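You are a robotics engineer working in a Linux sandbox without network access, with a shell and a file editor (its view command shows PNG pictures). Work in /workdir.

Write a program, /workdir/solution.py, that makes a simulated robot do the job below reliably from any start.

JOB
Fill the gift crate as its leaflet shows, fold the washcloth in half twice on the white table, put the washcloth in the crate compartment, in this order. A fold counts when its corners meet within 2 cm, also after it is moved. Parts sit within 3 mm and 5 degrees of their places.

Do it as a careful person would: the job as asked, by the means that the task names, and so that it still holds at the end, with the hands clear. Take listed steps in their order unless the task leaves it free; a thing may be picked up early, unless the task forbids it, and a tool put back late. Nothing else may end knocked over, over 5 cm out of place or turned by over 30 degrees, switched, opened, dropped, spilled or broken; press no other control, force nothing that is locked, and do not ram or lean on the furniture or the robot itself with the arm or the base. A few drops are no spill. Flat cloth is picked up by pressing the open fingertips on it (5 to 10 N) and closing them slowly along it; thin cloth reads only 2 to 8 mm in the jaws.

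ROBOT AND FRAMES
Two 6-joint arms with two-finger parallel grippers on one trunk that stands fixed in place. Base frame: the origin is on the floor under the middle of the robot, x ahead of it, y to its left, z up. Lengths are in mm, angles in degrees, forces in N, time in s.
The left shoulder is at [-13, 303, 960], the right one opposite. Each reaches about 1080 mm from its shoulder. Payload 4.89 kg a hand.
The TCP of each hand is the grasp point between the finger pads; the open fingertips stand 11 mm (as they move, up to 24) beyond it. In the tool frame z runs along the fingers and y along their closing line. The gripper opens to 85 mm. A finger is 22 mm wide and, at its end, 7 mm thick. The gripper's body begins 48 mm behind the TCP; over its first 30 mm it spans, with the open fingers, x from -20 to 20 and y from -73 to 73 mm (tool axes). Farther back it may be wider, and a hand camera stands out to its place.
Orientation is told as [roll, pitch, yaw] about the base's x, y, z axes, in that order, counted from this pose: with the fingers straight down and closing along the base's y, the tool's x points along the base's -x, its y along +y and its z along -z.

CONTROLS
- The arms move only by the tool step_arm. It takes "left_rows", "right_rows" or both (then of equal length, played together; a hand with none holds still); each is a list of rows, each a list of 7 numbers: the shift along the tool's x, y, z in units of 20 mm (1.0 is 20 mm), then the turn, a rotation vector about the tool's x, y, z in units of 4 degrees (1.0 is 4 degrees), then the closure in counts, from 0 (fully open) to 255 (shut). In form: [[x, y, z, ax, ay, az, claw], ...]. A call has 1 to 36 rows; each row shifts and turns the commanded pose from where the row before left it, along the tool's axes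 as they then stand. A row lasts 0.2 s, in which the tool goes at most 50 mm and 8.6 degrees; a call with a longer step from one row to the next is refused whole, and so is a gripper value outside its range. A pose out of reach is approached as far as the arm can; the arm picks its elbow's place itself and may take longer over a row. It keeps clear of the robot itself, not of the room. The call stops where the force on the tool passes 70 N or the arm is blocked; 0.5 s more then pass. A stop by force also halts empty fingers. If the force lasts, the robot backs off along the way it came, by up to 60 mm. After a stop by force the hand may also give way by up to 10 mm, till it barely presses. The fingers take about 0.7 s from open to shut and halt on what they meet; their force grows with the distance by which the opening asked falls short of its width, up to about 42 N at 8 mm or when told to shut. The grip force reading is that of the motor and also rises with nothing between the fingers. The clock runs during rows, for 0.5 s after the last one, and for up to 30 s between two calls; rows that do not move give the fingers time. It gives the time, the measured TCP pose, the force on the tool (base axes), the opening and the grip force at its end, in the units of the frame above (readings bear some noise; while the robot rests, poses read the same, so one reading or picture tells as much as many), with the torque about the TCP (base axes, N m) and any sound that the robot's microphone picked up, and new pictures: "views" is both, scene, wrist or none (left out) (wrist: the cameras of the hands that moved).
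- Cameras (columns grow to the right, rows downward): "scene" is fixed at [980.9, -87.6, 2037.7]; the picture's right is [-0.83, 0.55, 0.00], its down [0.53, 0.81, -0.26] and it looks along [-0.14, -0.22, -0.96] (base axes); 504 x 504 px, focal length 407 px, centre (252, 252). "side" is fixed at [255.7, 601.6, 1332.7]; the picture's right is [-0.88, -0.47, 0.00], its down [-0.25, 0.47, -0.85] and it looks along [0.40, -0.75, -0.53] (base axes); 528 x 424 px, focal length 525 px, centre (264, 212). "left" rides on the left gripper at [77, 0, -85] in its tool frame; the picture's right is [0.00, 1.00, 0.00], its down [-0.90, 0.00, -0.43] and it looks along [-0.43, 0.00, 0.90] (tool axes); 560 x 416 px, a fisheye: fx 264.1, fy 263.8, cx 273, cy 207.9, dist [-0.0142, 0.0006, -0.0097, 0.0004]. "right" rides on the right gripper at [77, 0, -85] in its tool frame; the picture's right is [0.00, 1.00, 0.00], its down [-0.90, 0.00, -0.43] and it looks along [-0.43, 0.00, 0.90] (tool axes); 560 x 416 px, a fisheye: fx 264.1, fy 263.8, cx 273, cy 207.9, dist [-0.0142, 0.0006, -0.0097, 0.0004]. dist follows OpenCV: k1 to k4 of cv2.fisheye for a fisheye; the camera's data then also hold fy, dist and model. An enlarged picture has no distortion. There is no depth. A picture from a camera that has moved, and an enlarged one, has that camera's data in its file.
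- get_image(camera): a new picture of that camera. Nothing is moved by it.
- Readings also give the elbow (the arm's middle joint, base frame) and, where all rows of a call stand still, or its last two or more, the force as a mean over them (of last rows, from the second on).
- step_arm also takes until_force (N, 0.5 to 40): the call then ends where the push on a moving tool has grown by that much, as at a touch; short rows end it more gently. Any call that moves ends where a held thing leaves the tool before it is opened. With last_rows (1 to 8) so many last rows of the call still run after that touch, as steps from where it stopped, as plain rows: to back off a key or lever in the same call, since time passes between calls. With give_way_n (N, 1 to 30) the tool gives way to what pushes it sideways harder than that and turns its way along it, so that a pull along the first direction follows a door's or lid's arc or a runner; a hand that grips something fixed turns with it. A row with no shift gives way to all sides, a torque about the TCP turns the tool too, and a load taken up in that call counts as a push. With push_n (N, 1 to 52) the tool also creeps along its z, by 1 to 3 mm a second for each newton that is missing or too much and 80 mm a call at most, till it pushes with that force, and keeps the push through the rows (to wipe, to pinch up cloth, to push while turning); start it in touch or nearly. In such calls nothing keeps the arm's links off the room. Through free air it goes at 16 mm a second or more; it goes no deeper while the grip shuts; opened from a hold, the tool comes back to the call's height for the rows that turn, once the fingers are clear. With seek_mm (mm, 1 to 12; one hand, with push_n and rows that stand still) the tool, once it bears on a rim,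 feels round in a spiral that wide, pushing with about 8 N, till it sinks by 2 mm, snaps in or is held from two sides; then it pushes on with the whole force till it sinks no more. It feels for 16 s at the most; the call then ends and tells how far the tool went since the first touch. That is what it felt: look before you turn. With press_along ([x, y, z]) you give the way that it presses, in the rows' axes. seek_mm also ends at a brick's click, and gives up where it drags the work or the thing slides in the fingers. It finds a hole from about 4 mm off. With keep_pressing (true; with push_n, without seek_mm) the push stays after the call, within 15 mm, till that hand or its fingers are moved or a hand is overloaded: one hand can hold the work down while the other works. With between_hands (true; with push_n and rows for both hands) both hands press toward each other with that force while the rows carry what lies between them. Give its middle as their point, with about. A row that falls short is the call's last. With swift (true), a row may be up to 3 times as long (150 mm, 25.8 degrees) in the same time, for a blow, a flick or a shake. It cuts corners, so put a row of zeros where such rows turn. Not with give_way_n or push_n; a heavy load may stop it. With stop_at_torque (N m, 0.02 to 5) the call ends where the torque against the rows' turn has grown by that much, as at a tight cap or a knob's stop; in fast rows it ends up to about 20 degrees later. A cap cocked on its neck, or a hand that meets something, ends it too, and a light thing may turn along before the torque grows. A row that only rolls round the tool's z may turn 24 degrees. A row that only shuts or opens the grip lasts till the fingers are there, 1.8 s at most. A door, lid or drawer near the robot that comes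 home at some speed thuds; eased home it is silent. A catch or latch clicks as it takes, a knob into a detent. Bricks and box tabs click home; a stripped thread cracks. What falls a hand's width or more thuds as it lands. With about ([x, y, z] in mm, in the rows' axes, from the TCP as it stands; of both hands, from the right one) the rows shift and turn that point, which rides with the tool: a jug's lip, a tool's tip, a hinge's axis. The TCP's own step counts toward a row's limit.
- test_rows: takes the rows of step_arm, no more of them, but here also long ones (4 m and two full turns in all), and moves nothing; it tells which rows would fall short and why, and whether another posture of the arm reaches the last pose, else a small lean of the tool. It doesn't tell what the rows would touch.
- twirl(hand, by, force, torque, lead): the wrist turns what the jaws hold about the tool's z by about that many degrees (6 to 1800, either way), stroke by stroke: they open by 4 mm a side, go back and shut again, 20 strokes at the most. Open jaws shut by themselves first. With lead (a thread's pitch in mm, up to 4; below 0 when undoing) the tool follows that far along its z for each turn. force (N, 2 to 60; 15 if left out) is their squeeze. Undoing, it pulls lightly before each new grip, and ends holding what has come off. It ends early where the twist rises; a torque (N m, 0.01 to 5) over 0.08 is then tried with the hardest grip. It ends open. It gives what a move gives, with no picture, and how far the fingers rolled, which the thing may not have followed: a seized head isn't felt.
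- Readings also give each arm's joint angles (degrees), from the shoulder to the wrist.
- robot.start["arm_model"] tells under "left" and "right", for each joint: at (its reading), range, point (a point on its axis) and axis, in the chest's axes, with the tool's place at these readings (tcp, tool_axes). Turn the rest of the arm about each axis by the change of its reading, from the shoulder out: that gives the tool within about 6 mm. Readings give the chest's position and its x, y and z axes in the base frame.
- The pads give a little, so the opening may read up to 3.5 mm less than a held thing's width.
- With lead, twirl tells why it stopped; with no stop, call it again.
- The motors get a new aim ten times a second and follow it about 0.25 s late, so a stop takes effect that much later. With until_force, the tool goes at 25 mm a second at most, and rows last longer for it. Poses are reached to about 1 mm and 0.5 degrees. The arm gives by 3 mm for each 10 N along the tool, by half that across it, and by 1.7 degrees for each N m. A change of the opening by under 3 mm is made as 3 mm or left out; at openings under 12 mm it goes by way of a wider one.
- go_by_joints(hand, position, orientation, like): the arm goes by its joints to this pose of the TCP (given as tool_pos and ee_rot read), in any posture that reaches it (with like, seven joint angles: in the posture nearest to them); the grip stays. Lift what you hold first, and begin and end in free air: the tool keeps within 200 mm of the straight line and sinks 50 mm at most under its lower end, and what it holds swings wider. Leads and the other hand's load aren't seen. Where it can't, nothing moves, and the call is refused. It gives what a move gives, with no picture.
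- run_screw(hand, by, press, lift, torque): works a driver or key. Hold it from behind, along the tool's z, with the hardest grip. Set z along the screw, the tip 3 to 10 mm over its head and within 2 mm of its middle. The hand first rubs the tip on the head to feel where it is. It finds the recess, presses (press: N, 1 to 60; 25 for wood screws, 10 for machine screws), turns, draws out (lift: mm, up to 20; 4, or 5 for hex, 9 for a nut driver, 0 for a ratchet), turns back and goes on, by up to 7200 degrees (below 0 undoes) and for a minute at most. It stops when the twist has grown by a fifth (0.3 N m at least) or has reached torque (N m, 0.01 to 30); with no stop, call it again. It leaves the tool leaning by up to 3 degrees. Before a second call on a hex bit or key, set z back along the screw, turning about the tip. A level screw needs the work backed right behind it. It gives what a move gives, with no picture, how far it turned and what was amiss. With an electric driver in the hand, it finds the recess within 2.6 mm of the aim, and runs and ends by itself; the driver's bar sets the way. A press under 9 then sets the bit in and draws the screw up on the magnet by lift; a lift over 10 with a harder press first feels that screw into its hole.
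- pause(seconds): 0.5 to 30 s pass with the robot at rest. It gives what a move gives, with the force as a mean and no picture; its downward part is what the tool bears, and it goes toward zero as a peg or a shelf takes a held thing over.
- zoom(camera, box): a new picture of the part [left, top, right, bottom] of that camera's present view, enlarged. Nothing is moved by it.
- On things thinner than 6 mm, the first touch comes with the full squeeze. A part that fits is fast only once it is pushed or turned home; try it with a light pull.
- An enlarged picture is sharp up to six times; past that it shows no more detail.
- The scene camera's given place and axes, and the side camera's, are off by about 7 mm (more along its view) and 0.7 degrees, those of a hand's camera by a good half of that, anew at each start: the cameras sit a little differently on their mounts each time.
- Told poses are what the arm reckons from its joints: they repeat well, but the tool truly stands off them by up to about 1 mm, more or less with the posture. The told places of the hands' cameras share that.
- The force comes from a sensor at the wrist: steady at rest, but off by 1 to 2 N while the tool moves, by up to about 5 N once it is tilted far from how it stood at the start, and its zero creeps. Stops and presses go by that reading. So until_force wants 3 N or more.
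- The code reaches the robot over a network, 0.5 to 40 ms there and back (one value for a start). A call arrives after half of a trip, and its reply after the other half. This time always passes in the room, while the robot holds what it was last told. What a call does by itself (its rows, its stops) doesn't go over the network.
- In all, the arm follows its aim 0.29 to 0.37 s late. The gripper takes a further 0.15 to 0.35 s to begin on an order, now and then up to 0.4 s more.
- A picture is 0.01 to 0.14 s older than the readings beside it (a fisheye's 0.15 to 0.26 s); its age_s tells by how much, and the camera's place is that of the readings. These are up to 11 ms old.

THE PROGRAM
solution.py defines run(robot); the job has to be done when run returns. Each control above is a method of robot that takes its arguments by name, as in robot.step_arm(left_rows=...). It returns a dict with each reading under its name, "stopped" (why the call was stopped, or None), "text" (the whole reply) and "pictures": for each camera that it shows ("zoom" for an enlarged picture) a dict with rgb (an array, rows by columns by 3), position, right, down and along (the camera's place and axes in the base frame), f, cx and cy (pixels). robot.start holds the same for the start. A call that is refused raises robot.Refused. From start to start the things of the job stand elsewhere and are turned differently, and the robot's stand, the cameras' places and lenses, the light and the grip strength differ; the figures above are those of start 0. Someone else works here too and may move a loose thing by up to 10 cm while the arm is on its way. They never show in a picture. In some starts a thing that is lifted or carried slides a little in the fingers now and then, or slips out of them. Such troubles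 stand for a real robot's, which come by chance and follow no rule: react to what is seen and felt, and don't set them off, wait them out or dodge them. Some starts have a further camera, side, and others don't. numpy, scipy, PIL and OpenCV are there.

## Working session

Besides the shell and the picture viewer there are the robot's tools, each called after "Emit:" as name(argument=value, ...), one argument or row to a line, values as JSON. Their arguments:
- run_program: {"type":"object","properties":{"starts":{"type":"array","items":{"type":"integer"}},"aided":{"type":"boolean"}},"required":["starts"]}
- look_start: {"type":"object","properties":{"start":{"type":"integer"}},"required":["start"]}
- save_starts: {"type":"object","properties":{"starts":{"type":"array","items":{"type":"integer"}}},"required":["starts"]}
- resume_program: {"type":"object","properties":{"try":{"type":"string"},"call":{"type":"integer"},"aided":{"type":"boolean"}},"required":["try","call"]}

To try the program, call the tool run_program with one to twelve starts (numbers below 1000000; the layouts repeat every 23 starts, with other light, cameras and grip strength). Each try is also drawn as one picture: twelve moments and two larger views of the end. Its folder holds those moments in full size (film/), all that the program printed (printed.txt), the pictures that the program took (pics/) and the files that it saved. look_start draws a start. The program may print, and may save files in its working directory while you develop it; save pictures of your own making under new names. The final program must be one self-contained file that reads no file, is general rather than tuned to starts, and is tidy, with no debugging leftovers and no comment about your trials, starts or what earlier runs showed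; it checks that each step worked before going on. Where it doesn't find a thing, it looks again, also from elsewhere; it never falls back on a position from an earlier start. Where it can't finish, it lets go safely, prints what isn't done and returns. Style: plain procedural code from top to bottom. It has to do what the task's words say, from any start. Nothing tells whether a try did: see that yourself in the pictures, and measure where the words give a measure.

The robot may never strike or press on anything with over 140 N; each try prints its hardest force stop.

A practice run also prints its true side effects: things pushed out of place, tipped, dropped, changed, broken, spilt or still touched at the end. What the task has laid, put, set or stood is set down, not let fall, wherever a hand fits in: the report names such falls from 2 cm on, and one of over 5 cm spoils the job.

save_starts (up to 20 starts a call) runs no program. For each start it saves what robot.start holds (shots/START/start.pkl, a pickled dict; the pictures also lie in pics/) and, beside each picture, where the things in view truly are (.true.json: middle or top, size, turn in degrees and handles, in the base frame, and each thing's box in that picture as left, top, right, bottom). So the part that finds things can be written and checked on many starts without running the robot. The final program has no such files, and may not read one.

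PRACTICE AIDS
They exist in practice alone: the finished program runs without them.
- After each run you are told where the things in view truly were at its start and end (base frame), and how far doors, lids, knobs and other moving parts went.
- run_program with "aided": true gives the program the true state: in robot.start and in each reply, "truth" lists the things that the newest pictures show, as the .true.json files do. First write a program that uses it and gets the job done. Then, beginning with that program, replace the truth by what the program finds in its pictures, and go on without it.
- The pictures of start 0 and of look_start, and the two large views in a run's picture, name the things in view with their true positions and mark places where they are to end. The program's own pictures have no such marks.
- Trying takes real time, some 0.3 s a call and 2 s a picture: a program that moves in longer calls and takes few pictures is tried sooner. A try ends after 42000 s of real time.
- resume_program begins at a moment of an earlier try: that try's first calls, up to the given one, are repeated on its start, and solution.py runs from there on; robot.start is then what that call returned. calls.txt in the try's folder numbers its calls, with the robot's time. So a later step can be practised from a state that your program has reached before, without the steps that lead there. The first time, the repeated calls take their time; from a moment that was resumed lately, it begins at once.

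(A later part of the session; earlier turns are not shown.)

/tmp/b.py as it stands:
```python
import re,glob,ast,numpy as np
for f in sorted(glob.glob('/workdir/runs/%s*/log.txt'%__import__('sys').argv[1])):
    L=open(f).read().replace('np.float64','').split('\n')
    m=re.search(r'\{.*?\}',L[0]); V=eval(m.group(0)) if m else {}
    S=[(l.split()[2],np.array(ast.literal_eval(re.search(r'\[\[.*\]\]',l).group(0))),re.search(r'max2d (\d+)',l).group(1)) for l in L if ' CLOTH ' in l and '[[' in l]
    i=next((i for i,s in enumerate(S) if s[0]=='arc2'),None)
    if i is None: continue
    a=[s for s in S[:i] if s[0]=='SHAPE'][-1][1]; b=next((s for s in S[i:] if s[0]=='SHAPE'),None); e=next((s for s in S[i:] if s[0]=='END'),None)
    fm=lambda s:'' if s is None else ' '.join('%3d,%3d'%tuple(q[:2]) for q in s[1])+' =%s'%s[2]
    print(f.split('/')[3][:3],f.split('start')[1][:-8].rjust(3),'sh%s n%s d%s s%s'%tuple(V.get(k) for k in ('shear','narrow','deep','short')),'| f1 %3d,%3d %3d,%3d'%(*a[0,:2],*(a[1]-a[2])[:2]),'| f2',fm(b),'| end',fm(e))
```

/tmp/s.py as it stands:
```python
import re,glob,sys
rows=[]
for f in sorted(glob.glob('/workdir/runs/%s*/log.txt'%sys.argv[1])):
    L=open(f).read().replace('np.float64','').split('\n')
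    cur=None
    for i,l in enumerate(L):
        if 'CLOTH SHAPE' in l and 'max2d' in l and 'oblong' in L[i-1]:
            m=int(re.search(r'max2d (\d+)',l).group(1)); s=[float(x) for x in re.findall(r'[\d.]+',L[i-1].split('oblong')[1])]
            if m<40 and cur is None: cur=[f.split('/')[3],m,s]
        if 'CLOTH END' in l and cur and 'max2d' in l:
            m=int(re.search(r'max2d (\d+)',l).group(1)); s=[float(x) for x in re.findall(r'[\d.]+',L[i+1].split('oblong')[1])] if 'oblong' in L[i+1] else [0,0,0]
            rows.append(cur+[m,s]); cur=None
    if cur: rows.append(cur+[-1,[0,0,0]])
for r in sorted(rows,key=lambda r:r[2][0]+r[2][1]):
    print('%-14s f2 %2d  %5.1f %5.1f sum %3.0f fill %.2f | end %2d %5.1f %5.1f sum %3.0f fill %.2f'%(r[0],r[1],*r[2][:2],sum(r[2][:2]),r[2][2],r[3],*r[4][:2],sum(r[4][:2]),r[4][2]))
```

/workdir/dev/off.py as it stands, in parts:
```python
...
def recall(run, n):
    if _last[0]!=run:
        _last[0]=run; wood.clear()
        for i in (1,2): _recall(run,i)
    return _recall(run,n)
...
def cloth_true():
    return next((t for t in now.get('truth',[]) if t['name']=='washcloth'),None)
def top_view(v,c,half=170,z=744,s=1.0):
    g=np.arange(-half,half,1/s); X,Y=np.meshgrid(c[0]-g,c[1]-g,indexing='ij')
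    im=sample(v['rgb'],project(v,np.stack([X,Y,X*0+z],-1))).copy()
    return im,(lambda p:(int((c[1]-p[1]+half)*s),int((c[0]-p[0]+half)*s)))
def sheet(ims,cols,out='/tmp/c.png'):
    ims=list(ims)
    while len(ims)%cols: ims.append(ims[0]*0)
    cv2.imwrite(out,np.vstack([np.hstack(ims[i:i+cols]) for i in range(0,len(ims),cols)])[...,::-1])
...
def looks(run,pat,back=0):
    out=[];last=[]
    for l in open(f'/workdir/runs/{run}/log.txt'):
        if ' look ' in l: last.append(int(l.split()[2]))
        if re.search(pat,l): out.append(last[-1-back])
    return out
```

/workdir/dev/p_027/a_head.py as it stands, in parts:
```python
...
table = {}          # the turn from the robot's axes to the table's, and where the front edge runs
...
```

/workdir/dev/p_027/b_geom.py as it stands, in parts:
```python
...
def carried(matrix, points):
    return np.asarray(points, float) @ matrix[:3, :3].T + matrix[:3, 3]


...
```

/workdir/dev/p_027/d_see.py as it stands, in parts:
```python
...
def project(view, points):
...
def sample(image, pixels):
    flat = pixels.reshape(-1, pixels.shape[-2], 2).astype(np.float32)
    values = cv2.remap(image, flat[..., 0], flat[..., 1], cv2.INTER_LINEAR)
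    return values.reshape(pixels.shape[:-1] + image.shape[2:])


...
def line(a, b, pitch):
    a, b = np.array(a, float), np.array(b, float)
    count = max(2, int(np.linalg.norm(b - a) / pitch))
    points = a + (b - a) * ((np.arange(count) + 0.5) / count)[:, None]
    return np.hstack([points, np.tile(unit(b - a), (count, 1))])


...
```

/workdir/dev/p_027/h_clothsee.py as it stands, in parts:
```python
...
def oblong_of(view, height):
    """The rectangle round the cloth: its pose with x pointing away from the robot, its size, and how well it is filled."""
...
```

Emit:
run_program(
  starts=[272,65,88,114,137,160,61,135,58,49,76,28],
  aided=true,
)

```text
start 272: the program ran to its end; ended at 558 s after 277 calls; force stops 0; side effects: none; picture: runs/029_start272/film.png
truly, at the start (base frame, mm): bamboo soap dish middle [548.0, 523.0, 750.0], turned -69.0 degrees; honey soap middle [631.0, 343.0, 752.0], turned 154.0 degrees; bath salts jar middle [909.0, 123.0, 768.0], turned 155.0 degrees; pink bath tablet middle [789.0, 239.0, 752.0], turned -50.0 degrees; bath oil vial middle [765.0, 163.0, 772.0], turned 3.0 degrees; washcloth middle [541.0, 700.0, 755.0], its own corners [[603.0, 754.0, 747.0], [639.0, 664.0, 743.0], [397.0, 668.0, 743.0], [512.0, 841.0, 743.0]], 43% lying open; white table top [744.0, 642.0, 740.0], turned -45.0 degrees; crate compartment top [751.0, 486.0, 746.0], turned -45.0 degrees
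truly, at the end (base frame, mm): bamboo soap dish middle [835.0, 351.0, 762.0], turned -44.0 degrees; honey soap middle [837.0, 352.0, 778.0], turned 136.0 degrees; bath salts jar middle [886.0, 422.0, 780.0], turned -165.0 degrees; pink bath tablet middle [937.0, 372.0, 764.0], turned -63.0 degrees; bath oil vial middle [889.0, 299.0, 784.0], turned -20.0 degrees; washcloth middle [744.0, 468.0, 760.0], its own corners [[732.0, 383.0, 769.0], [721.0, 405.0, 749.0], [736.0, 379.0, 749.0], [739.0, 375.0, 756.0]], 27% lying open; white table top [744.0, 642.0, 740.0], turned -45.0 degrees; crate compartment top [753.0, 486.0, 746.0], turned -44.0 degrees; gift crate middle [810.0, 431.0, 757.0], turned -44.0 degrees; gift set leaflet middle [1022.0, 652.0, 873.0], turned -42.0 degrees
The crate is filled, and the washcloth lies folded in its compartment.

start 65: the program ran to its end; ended at 563 s after 297 calls; force stops 0; side effects: none; picture: runs/029_start65/film.png
truly, at the start (base frame, mm): bamboo soap dish middle [548.0, 523.0, 750.0], turned -69.0 degrees; honey soap middle [631.0, 343.0, 752.0], turned 154.0 degrees; bath salts jar middle [909.0, 123.0, 768.0], turned 155.0 degrees; pink bath tablet middle [789.0, 239.0, 752.0], turned -50.0 degrees; bath oil vial middle [765.0, 163.0, 772.0], turned 3.0 degrees; washcloth middle [541.0, 700.0, 755.0], its own corners [[603.0, 754.0, 747.0], [639.0, 664.0, 743.0], [397.0, 668.0, 743.0], [512.0, 841.0, 743.0]], 43% lying open; white table top [744.0, 642.0, 740.0], turned -45.0 degrees; crate compartment top [751.0, 486.0, 746.0], turned -45.0 degrees
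truly, at the end (base frame, mm): bamboo soap dish middle [832.0, 352.0, 762.0], turned -44.0 degrees; honey soap middle [831.0, 352.0, 778.0], turned 136.0 degrees; bath salts jar middle [881.0, 423.0, 780.0], turned -169.0 degrees; pink bath tablet middle [931.0, 372.0, 764.0], turned -74.0 degrees; bath oil vial middle [883.0, 300.0, 784.0], turned -20.0 degrees; washcloth middle [738.0, 475.0, 760.0], its own corners [[726.0, 403.0, 766.0], [740.0, 384.0, 753.0], [743.0, 394.0, 755.0], [736.0, 379.0, 759.0]], 28% lying open; white table top [744.0, 642.0, 740.0], turned -45.0 degrees; crate compartment top [750.0, 488.0, 746.0], turned -45.0 degrees; gift crate middle [806.0, 432.0, 757.0], turned -45.0 degrees; gift set leaflet middle [1022.0, 652.0, 873.0], turned -42.0 degrees
The crate is filled, and the washcloth lies folded in its compartment.

start 88: the program ran to its end; ended at 519 s after 272 calls; force stops 0; side effects: none; picture: runs/029_start88/film.png
truly, at the start (base frame, mm): bamboo soap dish middle [548.0, 523.0, 750.0], turned -69.0 degrees; honey soap middle [631.0, 343.0, 752.0], turned 154.0 degrees; bath salts jar middle [909.0, 123.0, 768.0], turned 155.0 degrees; pink bath tablet middle [789.0, 239.0, 752.0], turned -50.0 degrees; bath oil vial middle [765.0, 163.0, 772.0], turned 3.0 degrees; washcloth middle [541.0, 700.0, 755.0], its own corners [[603.0, 754.0, 747.0], [639.0, 664.0, 743.0], [397.0, 668.0, 743.0], [512.0, 841.0, 743.0]], 43% lying open; white table top [744.0, 642.0, 740.0], turned -45.0 degrees; crate compartment top [751.0, 486.0, 746.0], turned -45.0 degrees
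truly, at the end (base frame, mm): bamboo soap dish middle [833.0, 356.0, 762.0], turned -44.0 degrees; honey soap middle [833.0, 356.0, 778.0], turned 136.0 degrees; bath salts jar middle [883.0, 426.0, 780.0], turned -162.0 degrees; pink bath tablet middle [934.0, 376.0, 764.0], turned -77.0 degrees; bath oil vial middle [885.0, 304.0, 784.0], turned -29.0 degrees; washcloth middle [744.0, 474.0, 758.0], its own corners [[741.0, 388.0, 773.0], [738.0, 388.0, 749.0], [749.0, 382.0, 754.0], [751.0, 377.0, 765.0]], 27% lying open; white table top [744.0, 642.0, 740.0], turned -45.0 degrees; crate compartment top [751.0, 491.0, 746.0], turned -44.0 degrees; gift crate middle [808.0, 435.0, 757.0], turned -44.0 degrees; gift set leaflet middle [1022.0, 652.0, 873.0], turned -42.0 degrees
The crate is filled, and the washcloth lies folded in its compartment.

start 114: the program ran to its end; ended at 663 s after 325 calls; force stops 0; side effects: none; picture: runs/029_start114/film.png
truly, at the start (base frame, mm): bamboo soap dish middle [712.0, -77.0, 750.0], turned 102.0 degrees; honey soap middle [700.0, -291.0, 752.0], turned 174.0 degrees; bath salts jar middle [691.0, -363.0, 768.0], turned -146.0 degrees; pink bath tablet middle [688.0, -501.0, 752.0], turned -33.0 degrees; bath oil vial middle [851.0, -491.0, 772.0], turned -140.0 degrees; washcloth middle [866.0, 163.0, 757.0], its own corners [[927.0, 173.0, 743.0], [926.0, 53.0, 743.0], [746.0, 227.0, 743.0], [937.0, 283.0, 744.0]], 39% lying open; white table top [980.0, -72.0, 740.0], turned -90.0 degrees; crate compartment top [875.0, -188.0, 746.0], turned -90.0 degrees
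truly, at the end (base frame, mm): bamboo soap dish middle [832.0, -340.0, 762.0], turned 90.0 degrees; honey soap middle [831.0, -341.0, 778.0], turned 91.0 degrees; bath salts jar middle [918.0, -326.0, 780.0], turned -67.0 degrees; pink bath tablet middle [919.0, -399.0, 764.0], turned 24.0 degrees; bath oil vial middle [832.0, -415.0, 784.0], turned -127.0 degrees; washcloth middle [872.0, -196.0, 758.0], its own corners [[810.0, -266.0, 765.0], [807.0, -262.0, 754.0], [804.0, -255.0, 749.0], [809.0, -259.0, 770.0]], 27% lying open; white table top [980.0, -72.0, 740.0], turned -90.0 degrees; crate compartment top [873.0, -187.0, 746.0], turned -90.0 degrees; gift crate middle [873.0, -266.0, 757.0], turned -90.0 degrees; gift set leaflet middle [1176.0, -222.0, 873.0], turned -79.0 degrees; batch card middle [790.0, 590.0, 890.0], turned -87.0 degrees
The crate is filled, and the washcloth lies folded in its compartment.

start 137: the program ran to its end; ended at 632 s after 312 calls; force stops 0; side effects: none; picture: runs/029_start137/film.png
truly, at the start (base frame, mm): bamboo soap dish middle [712.0, -77.0, 750.0], turned 102.0 degrees; honey soap middle [700.0, -292.0, 752.0], turned 174.0 degrees; bath salts jar middle [691.0, -363.0, 768.0], turned -146.0 degrees; pink bath tablet middle [687.0, -501.0, 752.0], turned -33.0 degrees; bath oil vial middle [850.0, -491.0, 772.0], turned -140.0 degrees; washcloth middle [866.0, 163.0, 757.0], its own corners [[927.0, 173.0, 743.0], [926.0, 53.0, 743.0], [746.0, 227.0, 743.0], [937.0, 282.0, 744.0]], 39% lying open; white table top [980.0, -72.0, 740.0], turned -90.0 degrees; crate compartment top [875.0, -188.0, 746.0], turned -90.0 degrees; gift crate middle [875.0, -267.0, 757.0], turned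 -90.0 degrees
truly, at the end (base frame, mm): bamboo soap dish middle [835.0, -341.0, 762.0], turned 90.0 degrees; honey soap middle [835.0, -340.0, 778.0], turned 91.0 degrees; bath salts jar middle [921.0, -327.0, 780.0], turned -146.0 degrees; pink bath tablet middle [921.0, -400.0, 764.0], turned -48.0 degrees; bath oil vial middle [835.0, -415.0, 784.0], turned -168.0 degrees; washcloth middle [875.0, -192.0, 761.0], its own corners [[817.0, -260.0, 777.0], [814.0, -257.0, 765.0], [818.0, -259.0, 756.0], [806.0, -247.0, 784.0]], 26% lying open; white table top [980.0, -72.0, 740.0], turned -90.0 degrees; crate compartment top [875.0, -188.0, 746.0], turned -90.0 degrees; gift crate middle [875.0, -267.0, 757.0], turned -90.0 degrees; gift set leaflet middle [1176.0, -222.0, 873.0], turned -79.0 degrees; batch card middle [790.0, 590.0, 890.0], turned -87.0 degrees
The crate is filled, and the washcloth lies folded in its compartment.

start 160: the program ran to its end; ended at 547 s after 259 calls; force stops 0; side effects: none; picture: runs/029_start160/film.png
truly, at the start (base frame, mm): bamboo soap dish middle [712.0, -77.0, 750.0], turned 102.0 degrees; honey soap middle [700.0, -292.0, 752.0], turned 174.0 degrees; bath salts jar middle [691.0, -363.0, 768.0], turned -146.0 degrees; pink bath tablet middle [687.0, -501.0, 752.0], turned -33.0 degrees; bath oil vial middle [850.0, -491.0, 772.0], turned -140.0 degrees; washcloth middle [866.0, 163.0, 757.0], its own corners [[927.0, 173.0, 743.0], [926.0, 53.0, 743.0], [746.0, 227.0, 743.0], [937.0, 282.0, 744.0]], 39% lying open; white table top [980.0, -72.0, 740.0], turned -90.0 degrees; crate compartment top [875.0, -188.0, 746.0], turned -90.0 degrees; gift crate middle [875.0, -267.0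, 757.0], turned -90.0 degrees
truly, at the end (base frame, mm): bamboo soap dish middle [838.0, -344.0, 762.0], turned -89.0 degrees; honey soap middle [838.0, -344.0, 778.0], turned 91.0 degrees; bath salts jar middle [922.0, -328.0, 780.0], turned -149.0 degrees; pink bath tablet middle [924.0, -399.0, 764.0], turned 16.0 degrees; bath oil vial middle [839.0, -418.0, 784.0], turned -163.0 degrees; washcloth middle [873.0, -198.0, 758.0], its own corners [[807.0, -258.0, 774.0], [807.0, -259.0, 749.0], [810.0, -264.0, 754.0], [811.0, -268.0, 765.0]], 27% lying open; white table top [980.0, -72.0, 740.0], turned -90.0 degrees; crate compartment top [873.0, -190.0, 746.0], turned -89.0 degrees; gift crate middle [875.0, -269.0, 757.0], turned -89.0 degrees; gift set leaflet middle [1176.0, -222.0, 873.0], turned -79.0 degrees; batch card middle [790.0, 590.0, 890.0], turned -87.0 degrees
The crate is filled, and the washcloth lies folded in its compartment.

start 61: the program ran to its end; ended at 607 s after 302 calls; force stops 0; side effects: none; picture: runs/029_start61/film.png
truly, at the start (base frame, mm): bamboo soap dish middle [747.0, -79.0, 750.0], turned -126.0 degrees; honey soap middle [766.0, -286.0, 752.0], turned 5.0 degrees; bath salts jar middle [719.0, -357.0, 768.0], turned -110.0 degrees; pink bath tablet middle [800.0, -592.0, 752.0], turned 164.0 degrees; bath oil vial middle [757.0, -433.0, 772.0], turned 37.0 degrees; washcloth middle [883.0, 77.0, 757.0], its own corners [[968.0, 69.0, 752.0], [943.0, -20.0, 743.0], [759.0, 139.0, 744.0], [966.0, 181.0, 744.0]], 40% lying open; white table top [1030.0, -122.0, 740.0], turned -90.0 degrees; crate compartment top [925.0, -238.0, 746.0], turned -90.0 degrees; gift crate middle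 [925.0, -317.0, 757.0], turned -90.0 degrees
truly, at the end (base frame, mm): bamboo soap dish middle [889.0, -390.0, 762.0], turned -89.0 degrees; honey soap middle [890.0, -389.0, 778.0], turned -89.0 degrees; bath salts jar middle [973.0, -375.0, 780.0], turned -113.0 degrees; pink bath tablet middle [976.0, -447.0, 764.0], turned -115.0 degrees; bath oil vial middle [889.0, -463.0, 784.0], turned -45.0 degrees; washcloth middle [927.0, -240.0, 761.0], its own corners [[871.0, -310.0, 778.0], [870.0, -313.0, 768.0], [869.0, -308.0, 756.0], [867.0, -302.0, 786.0]], 26% lying open; white table top [1030.0, -122.0, 740.0], turned -90.0 degrees; crate compartment top [927.0, -236.0, 746.0], turned -89.0 degrees; gift crate middle [928.0, -315.0, 757.0], turned -89.0 degrees; gift set leaflet middle [1183.0, -378.0, 873.0], turned -102.0 degrees; batch card middle [840.0, 540.0, 890.0], turned -87.0 degrees
The crate is filled, and the washcloth lies folded in its compartment.

start 135: the program ran to its end; ended at 509 s after 259 calls; force stops 0; side effects: none; picture: runs/029_start135/film.png
truly, at the start (base frame, mm): bamboo soap dish middle [770.0, -34.0, 750.0], turned 62.0 degrees; honey soap middle [752.0, -243.0, 752.0], turned -137.0 degrees; bath salts jar middle [757.0, -372.0, 768.0], turned -45.0 degrees; pink bath tablet middle [760.0, -559.0, 752.0], turned -170.0 degrees; bath oil vial middle [730.0, -467.0, 772.0], turned 9.0 degrees; washcloth middle [825.0, 60.0, 758.0], its own corners [[905.0, 85.0, 744.0], [910.0, -16.0, 743.0], [693.0, 87.0, 744.0], [871.0, 181.0, 743.0]], 39% lying open; white table top [1030.0, -122.0, 740.0], turned -90.0 degrees; crate compartment top [925.0, -238.0, 746.0], turned -90.0 degrees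; gift crate middle [925.0, -317.0, 757.0], turned -90.0 degrees
truly, at the end (base frame, mm): bamboo soap dish middle [884.0, -392.0, 762.0], turned -90.0 degrees; honey soap middle [885.0, -392.0, 778.0], turned 90.0 degrees; bath salts jar middle [971.0, -378.0, 780.0], turned -40.0 degrees; pink bath tablet middle [972.0, -449.0, 764.0], turned -136.0 degrees; bath oil vial middle [886.0, -466.0, 784.0], turned 96.0 degrees; washcloth middle [919.0, -244.0, 759.0], its own corners [[857.0, -309.0, 771.0], [855.0, -305.0, 749.0], [857.0, -313.0, 755.0], [858.0, -310.0, 763.0]], 26% lying open; white table top [1030.0, -122.0, 740.0], turned -90.0 degrees; crate compartment top [925.0, -238.0, 746.0], turned -90.0 degrees; gift crate middle [925.0, -317.0, 757.0], turned -90.0 degrees; gift set leaflet middle [1218.0, -276.0, 873.0], turned -84.0 degrees; batch card middle [840.0, 540.0, 890.0], turned -87.0 degrees
The crate is filled, and the washcloth lies folded in its compartment.

start 58: the program ran to its end; ended at 475 s after 239 calls; force stops 0; side effects: none; picture: runs/029_start58/film.png
truly, at the start (base frame, mm): bamboo soap dish middle [703.0, -112.0, 750.0], turned -36.0 degrees; honey soap middle [714.0, -269.0, 752.0], turned 121.0 degrees; bath salts jar middle [710.0, -362.0, 768.0], turned 119.0 degrees; pink bath tablet middle [832.0, -497.0, 752.0], turned -114.0 degrees; bath oil vial middle [640.0, -249.0, 772.0], turned -26.0 degrees; washcloth middle [855.0, 138.0, 757.0], its own corners [[935.0, 143.0, 751.0], [923.0, 46.0, 743.0], [730.0, 200.0, 744.0], [922.0, 253.0, 744.0]], 38% lying open; white table top [980.0, -72.0, 740.0], turned -90.0 degrees; crate compartment top [875.0, -188.0, 746.0], turned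 -90.0 degrees
truly, at the end (base frame, mm): bamboo soap dish middle [835.0, -342.0, 762.0], turned -90.0 degrees; honey soap middle [835.0, -342.0, 778.0], turned 91.0 degrees; bath salts jar middle [920.0, -326.0, 780.0], turned 117.0 degrees; pink bath tablet middle [920.0, -399.0, 764.0], turned -96.0 degrees; bath oil vial middle [835.0, -416.0, 784.0], turned -110.0 degrees; washcloth middle [875.0, -192.0, 759.0], its own corners [[811.0, -254.0, 772.0], [808.0, -254.0, 749.0], [810.0, -259.0, 755.0], [813.0, -260.0, 765.0]], 27% lying open; white table top [980.0, -72.0, 740.0], turned -90.0 degrees; crate compartment top [875.0, -188.0, 746.0], turned -90.0 degrees; gift crate middle [875.0, -267.0, 757.0], turned -90.0 degrees; gift set leaflet middle [1153.0, -84.0, 873.0], turned -84.0 degrees; batch card middle [790.0, 590.0, 890.0], turned -87.0 degrees
The crate is filled, and the washcloth lies folded in its compartment.

start 49: the program ran to its end; ended at 514 s after 251 calls; force stops 0; side effects: none; picture: runs/029_start49/film.png
truly, at the start (base frame, mm): bamboo soap dish middle [696.0, -9.0, 750.0], turned -51.0 degrees; honey soap middle [706.0, -205.0, 752.0], turned 1.0 degrees; bath salts jar middle [701.0, -285.0, 768.0], turned -41.0 degrees; pink bath tablet middle [784.0, -518.0, 752.0], turned -50.0 degrees; bath oil vial middle [723.0, -437.0, 772.0], turned 60.0 degrees; washcloth middle [840.0, 161.0, 756.0], its own corners [[928.0, 139.0, 743.0], [894.0, 48.0, 743.0], [711.0, 232.0, 743.0], [927.0, 267.0, 743.0]], 43% lying open; white table top [980.0, -72.0, 740.0], turned -90.0 degrees; crate compartment top [875.0, -188.0, 746.0], turned -90.0 degrees
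truly, at the end (base frame, mm): bamboo soap dish middle [834.0, -339.0, 762.0], turned 90.0 degrees; honey soap middle [835.0, -338.0, 778.0], turned 90.0 degrees; bath salts jar middle [919.0, -325.0, 780.0], turned -47.0 degrees; pink bath tablet middle [919.0, -397.0, 764.0], turned 33.0 degrees; bath oil vial middle [833.0, -414.0, 784.0], turned 3.0 degrees; washcloth middle [870.0, -192.0, 758.0], its own corners [[803.0, -246.0, 770.0], [803.0, -254.0, 749.0], [810.0, -256.0, 755.0], [805.0, -263.0, 765.0]], 27% lying open; white table top [980.0, -72.0, 740.0], turned -90.0 degrees; crate compartment top [874.0, -186.0, 746.0], turned -90.0 degrees; gift crate middle [874.0, -265.0, 757.0], turned -90.0 degrees; gift set leaflet middle [1150.0, -96.0, 873.0], turned -104.0 degrees; batch card middle [790.0, 590.0, 890.0], turned -87.0 degrees
The crate is filled, and the washcloth lies folded in its compartment.

start 76: the program ran to its end; ended at 648 s after 321 calls; force stops 0; side effects: none; picture: runs/029_start76/film.png
truly, at the start (base frame, mm): bamboo soap dish middle [710.0, -274.0, 750.0], turned -67.0 degrees; honey soap middle [707.0, -393.0, 752.0], turned 112.0 degrees; bath salts jar middle [705.0, -115.0, 768.0], turned 9.0 degrees; pink bath tablet middle [909.0, -632.0, 752.0], turned -88.0 degrees; bath oil vial middle [679.0, -479.0, 772.0], turned -107.0 degrees; washcloth middle [850.0, 43.0, 757.0], its own corners [[935.0, 75.0, 744.0], [955.0, -14.0, 743.0], [706.0, 34.0, 743.0], [869.0, 176.0, 744.0]], 42% lying open; white table top [980.0, -172.0, 740.0], turned -90.0 degrees; crate compartment top [875.0, -288.0, 746.0], turned -90.0 degrees; gift crate middle [875.0, -367.0, 757.0], turned -90.0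 degrees
truly, at the end (base frame, mm): bamboo soap dish middle [837.0, -444.0, 762.0], turned -89.0 degrees; honey soap middle [837.0, -443.0, 778.0], turned 91.0 degrees; bath salts jar middle [923.0, -429.0, 780.0], turned 86.0 degrees; pink bath tablet middle [924.0, -500.0, 764.0], turned -22.0 degrees; bath oil vial middle [840.0, -518.0, 784.0], turned 168.0 degrees; washcloth middle [871.0, -295.0, 758.0], its own corners [[810.0, -358.0, 772.0], [808.0, -358.0, 749.0], [809.0, -365.0, 755.0], [810.0, -365.0, 765.0]], 27% lying open; white table top [980.0, -172.0, 740.0], turned -90.0 degrees; crate compartment top [875.0, -290.0, 746.0], turned -89.0 degrees; gift crate middle [877.0, -370.0, 757.0], turned -89.0 degrees; gift set leaflet middle [1148.0, -398.0, 873.0], turned -93.0 degrees; batch card middle [790.0, 490.0, 890.0], turned -87.0 degrees
The crate is filled, and the washcloth lies folded in its compartment.

start 28: the program ran to its end; ended at 539 s after 263 calls; force stops 0; side effects: none; picture: runs/029_start28/film.png
truly, at the start (base frame, mm): bamboo soap dish middle [764.0, -178.0, 750.0], turned -118.0 degrees; honey soap middle [771.0, -320.0, 752.0], turned -83.0 degrees; bath salts jar middle [773.0, -431.0, 768.0], turned 150.0 degrees; pink bath tablet middle [834.0, -576.0, 752.0], turned -141.0 degrees; bath oil vial middle [705.0, -284.0, 772.0], turned 5.0 degrees; washcloth middle [844.0, 84.0, 757.0], its own corners [[926.0, 101.0, 743.0], [926.0, -1.0, 743.0], [718.0, 132.0, 743.0], [895.0, 196.0, 744.0]], 36% lying open; white table top [1030.0, -122.0, 740.0], turned -90.0 degrees; crate compartment top [925.0, -238.0, 746.0], turned -90.0 degrees
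truly, at the end (base frame, mm): bamboo soap dish middle [889.0, -393.0, 762.0], turned -90.0 degrees; honey soap middle [890.0, -392.0, 778.0], turned -90.0 degrees; bath salts jar middle [974.0, -379.0, 780.0], turned 152.0 degrees; pink bath tablet middle [973.0, -451.0, 764.0], turned -84.0 degrees; bath oil vial middle [888.0, -468.0, 784.0], turned 92.0 degrees; washcloth middle [932.0, -245.0, 758.0], its own corners [[863.0, -299.0, 771.0], [864.0, -306.0, 749.0], [865.0, -311.0, 755.0], [867.0, -314.0, 764.0]], 27% lying open; white table top [1030.0, -122.0, 740.0], turned -90.0 degrees; crate compartment top [928.0, -240.0, 746.0], turned -90.0 degrees; gift crate middle [928.0, -319.0, 757.0], turned -90.0 degrees; gift set leaflet middle [1190.0, -287.0, 873.0], turned -86.0 degrees; batch card middle [840.0, 540.0, 890.0], turned -87.0 degrees
The crate is filled, and the washcloth lies folded in its compartment.
```

```bash
cd /workdir/runs; python3 /tmp/b.py 029 | sed 's/shNone nNone dNone sNone//'; python3 /tmp/s.py 029; for k in 272 65 88; do echo == $k; grep -E "CLOTH (SHAPE|PUSHED|clamped|laid|END)|overhang" 029_start$k/log.txt | cut -d' ' -f2- | sed 's/CLOTH //; s/3d.*//' | cut -c1-120 | tail -11; done; grep -c ASTRAY 029*/log.txt | grep -v ':0'
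```

```text
029 114  | f1   3, -1   5,-15 | f2   2, -2   1, -6   6, -2 =6 | end   2, -7   5,-11   4, -4 =12
029 135  | f1   2,  1   0,-20 | f2   0, -2  -2,  1   2, -1 =5 | end   2, -8   3, -5   2, -4 =8
029 137  | f1   1,  3   6,-15 | f2   1,  2   5, -3   1,  6 =10 | end  -4,  2  -1, -1 -12, 12 =17
029 160  | f1   8,  0   3,-12 | f2   1, -2   0, -6   3,  1 =7 | end   2, -5   3, -9   0,  1 =11
029 272  | f1   2, -5   0,-18 | f2   2, -5   2, -6   7,  0 =8 | end  -7,-29  -8,-34  -7,-23 =35
029  28  | f1   1,  2   3,-16 | f2  -2,  0   0, -4   0,  7 =11 | end   0, -5   2, -8  -1,  7 =15
029  49  | f1   4,  1   2,-11 | f2   0,  2   1, -8   2,  8 =16 | end   6, -2   1, -9   0,  8 =17
029  58  | f1   5,  3   3,-12 | f2   0,  1   2,  0   4,  4 =6 | end   2, -5   4, -6   3,  0 =8
029  61  | f1   3,  2   7,-13 | f2   1,  0   3,  2   5,  6 =8 | end   1, -5   2, -2  -2,  6 =11
029  65  | f1   4,  9 -10, -5 | f2   9, 15  -2,  2  12, 25 =28 | end   9,  5  -6,  0   3, 23 =26
029  76  | f1   2,  1  -2,-15 | f2  -2,  0  -2, -1   6,  3 =9 | end   0, -7   1, -7   2,  0 =7
029  88  | f1   8, -9   1,-18 | f2   8,-11   6, -9  11,  1 =14 | end   3,-12   1,-16   2, -2 =17
029_start76    f2  9  144.0 141.0 sum 285 fill 0.96 | end  7 141.1 137.9 sum 279 fill 0.96
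029_start135   f2  5  144.0 145.0 sum 289 fill 0.95 | end  8 144.8 136.9 sum 282 fill 0.96
029_start61    f2  8  147.9 141.1 sum 289 fill 0.94 | end 11 154.2 141.5 sum 296 fill 0.91
029_start58    f2  6  150.0 140.1 sum 290 fill 0.95 | end  8 144.8 136.1 sum 281 fill 0.96
029_start65    f2 28  140.1 150.4 sum 290 fill 0.94 | end 26 137.4 144.7 sum 282 fill 0.94
029_start272   f2  8  144.4 147.3 sum 292 fill 0.94 | end 35 139.9 140.8 sum 281 fill 0.94
029_start114   f2  6  146.0 146.9 sum 293 fill 0.94 | end 12 144.9 142.4 sum 287 fill 0.95
029_start160   f2  7  146.3 147.2 sum 294 fill 0.94 | end 11 145.1 141.4 sum 286 fill 0.95
029_start28    f2 11  146.6 149.0 sum 296 fill 0.92 | end 15 148.8 142.9 sum 292 fill 0.93
029_start49    f2 16  147.1 149.1 sum 296 fill 0.92 | end 17 144.0 144.9 sum 289 fill 0.94
029_start137   f2 10  152.0 145.9 sum 298 fill 0.94 | end 17 149.8 143.3 sum 293 fill 0.94
029_start88    f2 14  144.5 157.8 sum 302 fill 0.90 | end 17 141.3 149.0 sum 290 fill 0.92
== 272
SHAPE [11, 193, 5] [[2, -5, 5], [2, -6, 12], [7, 0, 23]] max2d 8 
overhang -12 [144.4 147.3]
PUSHED [11, 193, 5] [[2, -5, 5], [2, -6, 12], [7, 0, 23]] max2d 8 
overhang 32 [144.4 147.3]
PUSHED [-27, 194, -10] [[0, -5, 7], [-3, -7, 22], [0, 0, 35]] max2d 9 
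SHAPE [-27, 105, -35] [[-2, -7, 7], [-17, -9, 23], [-18, -1, 35]] max2d 20 
overhang 45 [142.4 144.7]
PUSHED [-27, 105, -35] [[-2, -7, 7], [-17, -9, 23], [-18, -1, 35]] max2d 20 
clamped [-23, 128, -21] [[-8, -11, 16], [-23, -37, 58], [-5, -31, 82]] max2d 44 
laid [200, 52, 9] [[-9, -13, 7], [-20, -42, 52], [-3, -33, 75]] max2d 47 
END [176, 43, 9] [[-7, -29, 0], [-8, -34, 7], [-7, -23, 20]] max2d 35 
== 65
SHAPE [11, 211, 9] [[9, 15, 4], [-2, 2, 14], [12, 25, 15]] max2d 28 
overhang -9 [140.1 150.4]
PUSHED [11, 211, 9] [[9, 15, 4], [-2, 2, 14], [12, 25, 15]] max2d 28 
overhang 34 [140.1 150.4]
PUSHED [-28, 211, -13] [[6, 14, 21], [-6, 2, 30], [9, 24, 33]] max2d 27 
SHAPE [-24, 88, -23] [[0, 12, 29], [-14, 0, 37], [1, 22, 41]] max2d 27 
overhang 39 [141.8 148.9]
PUSHED [-24, 88, -23] [[0, 12, 29], [-14, 0, 37], [1, 22, 41]] max2d 27 
clamped [-23, 105, -13] [[-1, -9, 34], [-16, -15, 50], [-7, 2, 57]] max2d 23 
laid [192, 36, 9] [[4, -19, 29], [-13, -19, 51], [-1, -4, 56]] max2d 23 
END [175, 11, 13] [[9, 5, 2], [-6, 0, 6], [3, 23, 13]] max2d 26 
== 88
SHAPE [31, 188, 4] [[8, -11, 9], [6, -9, 29], [11, 1, 33]] max2d 14 
overhang -26 [144.5 157.8]
PUSHED [31, 188, 4] [[8, -11, 9], [6, -9, 29], [11, 1, 33]] max2d 14 
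overhang 31 [144.5 157.8]
PUSHED [-26, 191, -12] [[1, -11, 10], [-4, -13, 30], [0, 0, 38]] max2d 14 
SHAPE [-23, 104, -29] [[-3, -10, 10], [-19, -12, 28], [-17, -2, 37]] max2d 23 
overhang 40 [142.4 147.4]
PUSHED [-23, 104, -29] [[-3, -10, 10], [-19, -12, 28], [-17, -2, 37]] max2d 23 
clamped [-30, 124, -11] [[-14, -30, 28], [-5, -42, 48], [6, -28, 62]] max2d 43 
laid [195, 44, 9] [[-14, -34, 30], [-5, -43, 50], [5, -31, 64]] max2d 44 
END [175, 15, 9] [[3, -12, 5], [1, -16, 16], [2, -2, 24]] max2d 17 
029_start114/log.txt:1
029_start61/log.txt:1
029_start76/log.txt:3
```

```bash
cd /workdir/dev; cat > /tmp/v.py <<'E'
exec(open('/workdir/dev/off.py').read())
ims=[]
for k in (272,65,88):
    run='029_start%d'%k
    L=looks(run,'CLOTH (SHAPE|END)')[-3:]; P=looks(run,'CLOTH PUSHED')[-2]
    for n in (L[0],P,L[1],L[2]):
        v=recall(run,n); t=cloth_true(); c=carried(table['axes'],t['centre'])
        im,uv=top_view(v,c,115,752,1.3)
        for i,p in enumerate(carried(table['axes'],t['own_corners'])): cv2.circle(im,uv(p),3,(255,0,0),1)
        cv2.line(im,uv([table['front'],c[1]-115]),uv([table['front'],c[1]+115]),(0,0,255),1)
        ims.append(im)
sheet(ims,4)
E
python3 /tmp/v.py; grep -E "CLOTH|span|LAID|free corners|seen|pinched|corner " ../runs/029_start65/log.txt | cut -c1-150 | head -40; grep -h ASTRAY ../runs/029*/log.txt | cut -c1-250
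```

```text
306.9 CLOTH SHAPE [338, 369, 7] [[-37, -89, -4], [-206, 83, -4], [-3, 125, -4]] max2d 242 3d 242 open 0.43 top 49.0
311.1 corner left c2 [1.7 0.2 1. ] merit -0.8 moved 1
321.1 pinched left [776.4 187.1   3. ] tilt 0.0 yaw -70 4.3 
330.6 CLOTH fetched [330, 367, 20] [[-37, -169, -17], [-304, -169, -17], [-252, 96, -17]] max2d 349 3d 349 open 0.81 top 35.0
335.7 CLOTH SHAPE [330, 367, 20] [[-37, -169, -17], [-304, -169, -17], [-252, 96, -17]] max2d 349 3d 349 open 0.81 top 35.0
343.0 corner right c2 [-0.4 -5.1  1. ] merit -1.1 moved 4
352.8 pinched right [664.1 -48.7   7.1] tilt 35.0 yaw 73 4.3 
356.8 corner left c3 [0.9 2.  1. ] merit -1.1 moved 1
366.5 pinched left [713.4 187.4   3. ] tilt 0.0 yaw -105 4.3 
372.2 span 247 [0.4, 0.1, 0.0] [-1.2, -0.4, -0.3]
376.7 CLOTH drawn [15, 468, 3] [[0, -273, 6], [111, -271, 159], [123, -5, 147]] max2d 295 3d 333 open 0.52 top 166.0
378.6 CLOTH top of arc [16, 195, 9] [[79, 3, 105], [88, 268, 92], [0, 273, -6]] max2d 283 3d 303 open 0.51 top 116.0
378.6 free corners c0 [-0.4 -0.4  1. ] c1 [-3.2 -3.9 -5. ] length 277
396.2 CLOTH SHAPE [14, 194, 9] [[4, 7, 12], [0, 246, 0], [1, 274, -6]] max2d 274 3d 274 open 0.52 top 35.0
413.7 pinched left [695.7 173.6   5.2] tilt 0.0 yaw -1 3.6 
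426.3 CLOTH SHAPE [14, 197, 9] [[4, 9, 9], [-3, 255, 0], [2, 275, -6]] max2d 276 3d 276 open 0.52 top 36.0
439.3 pinched left [695.2 176.5   5.6] tilt 0.0 yaw -0 6.1 
452.6 CLOTH SHAPE [11, 212, 9] [[4, 9, 9], [3, 263, 1], [13, 268, -2]] max2d 268 3d 268 open 0.51 top 35.0
465.7 pinched left [699.9 182.5   4.4] tilt 0.0 yaw -1 7.6 
469.9 CLOTH arc2 [11, 211, 9] [[4, 9, 6], [8, 86, 116], [15, 94, 98]] max2d 95 3d 145 open 0.29 top 125.0
469.9 seen [1.5 4.6 0. ] c1 [-1.4 -0.8 -9. ]
483.1 CLOTH SHAPE [11, 211, 9] [[9, 15, 4], [-2, 2, 14], [12, 25, 15]] max2d 28 3d 32 open 0.27 top 41.0
483.1 CLOTH PUSHED [11, 211, 9] [[9, 15, 4], [-2, 2, 14], [12, 25, 15]] max2d 28 3d 32 open 0.27 top 41.0
495.6 CLOTH PUSHED [-28, 211, -13] [[6, 14, 21], [-6, 2, 30], [9, 24, 33]] max2d 27 3d 42 open 0.28 top 41.0
513.4 CLOTH SHAPE [-24, 88, -23] [[0, 12, 29], [-14, 0, 37], [1, 22, 41]] max2d 27 3d 47 open 0.27 top 39.0
513.4 CLOTH PUSHED [-24, 88, -23] [[0, 12, 29], [-14, 0, 37], [1, 22, 41]] max2d 27 3d 47 open 0.27 top 39.0
537.4 CLOTH clamped [-23, 105, -13] [[-1, -9, 34], [-16, -15, 50], [-7, 2, 57]] max2d 23 3d 58 open 0.26 top 49.0
548.3 CLOTH laid [192, 36, 9] [[4, -19, 29], [-13, -19, 51], [-1, -4, 56]] max2d 23 3d 56 open 0.25 top 71.0
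559.2 CLOTH END [175, 11, 13] [[9, 5, 2], [-6, 0, 6], [3, 23, 13]] max2d 26 3d 27 open 0.28 top 42.0
149.5 move [('r', [917.2, -329.6, 834.7, 0.1, 0.0, 0.0], [-165.3, -27.1, 22.7, -3.8, -0.2, -0.2], [0.3, -0.1, -1.0], [0.02, 0.05, -0.01], 31.8)] stopped in row 9 (right hand): the held thing left the tool; the comma ASTRAY !!stopped in row 9 (right h
38.0 move [('r', [885.0, -391.2, 825.7, 89.8, 0.0, 0.0], [-69.4, 155.0, 5.7, -17.7, 0.1, -0.0], [-0.2, -0.1, 0.2], [0.02, -0.04, 0.0], 47.2)] stopped in row 14 (right hand): the held thing left the tool; the comm ASTRAY !!stopped in row 14 (right han
35.9 move [('r', [828.8, -451.6, 822.7, -90.7, 0.0, 0.0], [-101.0, 138.2, 9.1, 19.4, -0.1, -0.2], [0.2, 0.0, -0.1], [-0.02, 0.03, 0.0], 45.2)] stopped in row 7 (right hand): the held thing left the tool; the comma ASTRAY !!stopped in row 7 (right han
184.7 move [('r', [914.9, -438.8, 840.7, -0.6, 0.0, 0.0], [-142.2, 211.2, 9.0, -1.2, 0.0, -0.0], [-0.2, -0.3, -0.3], [0.01, -0.04, -0.01], 30.8)] stopped in row 10 (right hand): the held thing left the tool; the comm ASTRAY !!stopped in row 10 (right
421.9 move [('r', [829.9, -525.6, 795.1, -75.2, 0.0, -0.0], [0.4, -0.0, 22.9, -0.0, 0.2, 0.3], [0.0, 0.1, 0.7], [0.0, 0.03, 0.0], 25.7)] stopped in row 3 (right hand): the force on the tool changed by as muc ASTRAY 
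```

View /tmp/c.png

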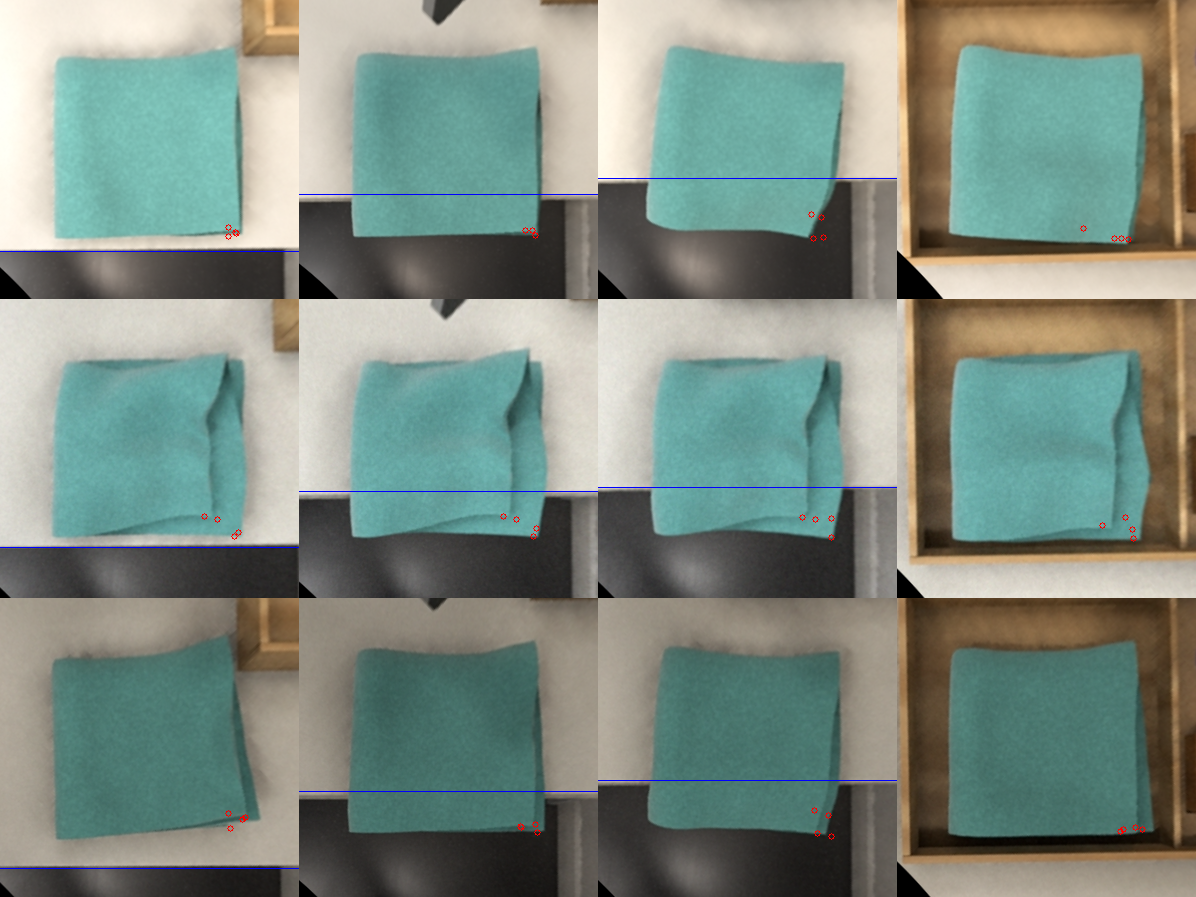

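```bash
cd /workdir/dev; cat > /tmp/v.py <<'E'
exec(open('/workdir/dev/off.py').read())
rows=[];ims=[]
for d in sorted(glob.glob('/workdir/runs/02[0-9]_start*')):
    run=d.split('/')[-1]
    if not os.path.exists(d+'/log.txt'): continue
    for tag in ('CLOTH SHAPE','CLOTH END'):
      for n in looks(run,tag+r'.*max2d \d\d? '):
        try: v=recall(run,n)
        except Exception as e: continue
        t=cloth_true()
        h=8 if 'SHAPE' in tag else 22
        pose,size,fill=oblong_of(v,h)
        if pose is None or size.max()>165: continue
        o=carried(np.linalg.inv(pose)@table['axes'],t['own_corners']); o[:,:2]+=size/2
        sp=np.linalg.norm((o[:,None]-o[None])[...,:2],axis=2).max()
        g=np.mgrid[0:70,0:70].transpose(1,2,0)-size/2
        P=carried(pose,np.dstack([g,g[...,0]*0+h+6]))
        sh=np.log(sample(v['tones'],project(v,P))[...,0])
        gy=gaussian_filter1d(sh[14:50].mean(0),1.5,order=1); gx=gaussian_filter1d(sh[:,24:60].mean(1),1.5,order=1)
        top=o[o[:,2].argmax()]
        rows.append((sp,run,tag[6:9],top[:2],np.abs(gy[19:45]).max()*100,np.abs(gy[19:45]).argmax()+19,np.abs(gx[19:45]).max()*100,np.abs(gx[19:45]).argmax()+19,size))
        if 'SHAPE' in tag: break
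for r in sorted(rows,key=lambda r:r[0]): print('%3.0f %-13s %s top %3.0f %3.0f | gy %.1f @%d gx %.1f @%d | %3.0f %3.0f'%(r[0],r[1],r[2],*r[3],*r[4:8],*r[8]))
E
python3 /tmp/v.py
```

```text
  3 027_start40   SHA top  -0  12 | gy 0.2 @32 gx 0.1 @37 | 145 146
  4 020_start116  SHA top   2  10 | gy 0.1 @31 gx 0.2 @38 | 145 144
  4 029_start135  SHA top   3  10 | gy 0.2 @30 gx 0.1 @38 | 144 145
  5 027_start36   SHA top   3   7 | gy 0.2 @28 gx 0.2 @38 | 149 141
  6 029_start58   SHA top   7   7 | gy 0.1 @27 gx 0.1 @40 | 150 140
  6 027_start40   END top   0   9 | gy 0.1 @25 gx 0.2 @28 | 147 138
  6 024_start44   SHA top   3   9 | gy 0.2 @33 gx 0.2 @38 | 145 142
  6 029_start114  SHA top   5   9 | gy 0.1 @42 gx 0.2 @32 | 146 147
  7 020_start124  SHA top   3   7 | gy 0.1 @31 gx 0.1 @39 | 145 139
  7 027_start80   SHA top   5  11 | gy 0.1 @19 gx 0.1 @33 | 150 147
  7 029_start160  SHA top   3  12 | gy 0.2 @31 gx 0.2 @36 | 146 147
  7 029_start76   END top   2   8 | gy 0.1 @20 gx 0.2 @27 | 141 138
  8 027_start36   END top   1   7 | gy 0.2 @40 gx 0.2 @36 | 145 136
  8 029_start58   END top   3   7 | gy 0.2 @24 gx 0.2 @29 | 145 136
  8 029_start61   SHA top   4   8 | gy 0.1 @19 gx 0.1 @29 | 148 141
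  8 020_start119  SHA top   2  12 | gy 0.2 @32 gx 0.2 @38 | 144 150
  8 029_start272  SHA top   5  14 | gy 0.2 @30 gx 0.2 @38 | 144 147
  8 024_start44   END top   2   8 | gy 0.2 @19 gx 0.2 @44 | 145 138
  8 029_start135  END top   2   6 | gy 0.2 @23 gx 0.2 @44 | 145 137
  9 020_start117  SHA top   4  12 | gy 0.1 @22 gx 0.1 @38 | 148 148
  9 027_start180  SHA top   7  15 | gy 0.1 @32 gx 0.3 @36 | 143 141
  9 020_start125  SHA top   4  10 | gy 0.2 @43 gx 0.2 @38 | 145 142
  9 029_start76   SHA top   8   8 | gy 0.1 @31 gx 0.1 @41 | 144 141
 10 020_start120  SHA top   2  14 | gy 0.2 @22 gx 0.1 @37 | 148 145
 10 027_start43   SHA top   2  15 | gy 0.2 @36 gx 0.3 @37 | 148 145
 10 027_start226  SHA top   6  13 | gy 0.2 @29 gx 0.2 @22 | 145 146
 10 020_start118  SHA top   6  13 | gy 0.2 @32 gx 0.2 @40 | 154 146
 10 020_start123  SHA top   4  14 | gy 0.2 @35 gx 0.2 @38 | 147 149
 10 029_start137  SHA top   3  13 | gy 0.3 @20 gx 0.1 @21 | 152 146
 11 027_start249  SHA top  12  11 | gy 0.1 @38 gx 0.1 @43 | 145 144
 11 029_start160  END top   1  11 | gy 0.2 @31 gx 0.2 @35 | 146 141
 11 029_start28   SHA top   0  15 | gy 0.2 @36 gx 0.2 @36 | 147 149
 11 020_start121  SHA top  -1  16 | gy 0.1 @22 gx 0.2 @20 | 148 146
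 11 029_start61   END top   1  16 | gy 0.2 @39 gx 0.1 @43 | 154 141
 12 027_start91   SHA top  -0  16 | gy 0.3 @23 gx 0.1 @36 | 151 146
 13 029_start114  END top   4   8 | gy 0.1 @42 gx 0.2 @32 | 146 142
 13 027_start80   END top   1  12 | gy 0.2 @20 gx 0.2 @29 | 148 142
 14 024_start38   SHA top   2  18 | gy 0.4 @36 gx 0.3 @37 | 147 150
 14 029_start88   SHA top   8  24 | gy 0.1 @43 gx 0.2 @39 | 145 158
 14 027_start203  SHA top   8  27 | gy 0.2 @37 gx 0.1 @39 | 146 153
 15 027_start43   END top   0  16 | gy 0.1 @25 gx 0.2 @29 | 149 140
 15 024_start45   SHA top  -1  21 | gy 1.4 @19 gx 0.1 @31 | 146 152
 16 029_start28   END top   0  15 | gy 0.2 @19 gx 0.3 @44 | 149 143
 16 029_start49   SHA top   3  18 | gy 2.4 @19 gx 0.2 @38 | 147 149
 16 020_start122  SHA top  -0  20 | gy 0.7 @19 gx 0.1 @38 | 149 148
 16 020_start126  SHA top   1  19 | gy 2.8 @19 gx 0.2 @20 | 152 149
 16 027_start68   SHA top   0  20 | gy 2.2 @19 gx 0.2 @34 | 147 151
 17 029_start137  END top  -1  20 | gy 0.2 @24 gx 0.1 @19 | 149 143
 17 029_start88   END top   3  17 | gy 0.2 @37 gx 0.2 @30 | 141 149
 17 029_start49   END top   1  18 | gy 5.5 @19 gx 0.2 @28 | 144 145
 18 024_start38   END top  -1  19 | gy 1.2 @19 gx 0.3 @33 | 149 145
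 19 027_start91   END top   1  17 | gy 0.2 @24 gx 0.1 @33 | 153 141
 19 020_start116  END top   0  13 | gy 0.2 @30 gx 0.2 @29 | 148 141
 22 020_start123  END top   0  20 | gy 3.6 @19 gx 0.1 @28 | 149 148
 22 020_start115  SHA top   1  23 | gy 3.4 @20 gx 0.2 @19 | 147 154
 22 024_start45   END top  -1  21 | gy 1.3 @19 gx 0.2 @43 | 150 146
 23 027_start68   END top   0  22 | gy 2.4 @19 gx 0.2 @43 | 150 146
 25 020_start117  END top  13  16 | gy 0.1 @25 gx 0.1 @22 | 162 145
 26 029_start65   END top   9  32 | gy 2.7 @30 gx 0.2 @23 | 138 145
 28 029_start65   SHA top  15  33 | gy 2.2 @30 gx 0.3 @21 | 140 150
 30 020_start121  END top  -1  20 | gy 4.4 @19 gx 0.1 @19 | 153 146
 30 020_start122  END top  -0  23 | gy 5.8 @21 gx 0.1 @20 | 151 148
 31 020_start125  END top   0  17 | gy 0.3 @19 gx 0.2 @28 | 150 144
 32 020_start124  END top  10  13 | gy 0.2 @31 gx 0.1 @21 | 159 143
 33 020_start119  END top  13  20 | gy 2.3 @19 gx 0.2 @23 | 164 152
 35 029_start272  END top   3  13 | gy 0.2 @29 gx 0.2 @35 | 140 141
 50 020_start126  END top  13  23 | gy 4.7 @23 gx 0.1 @19 | 164 150
```

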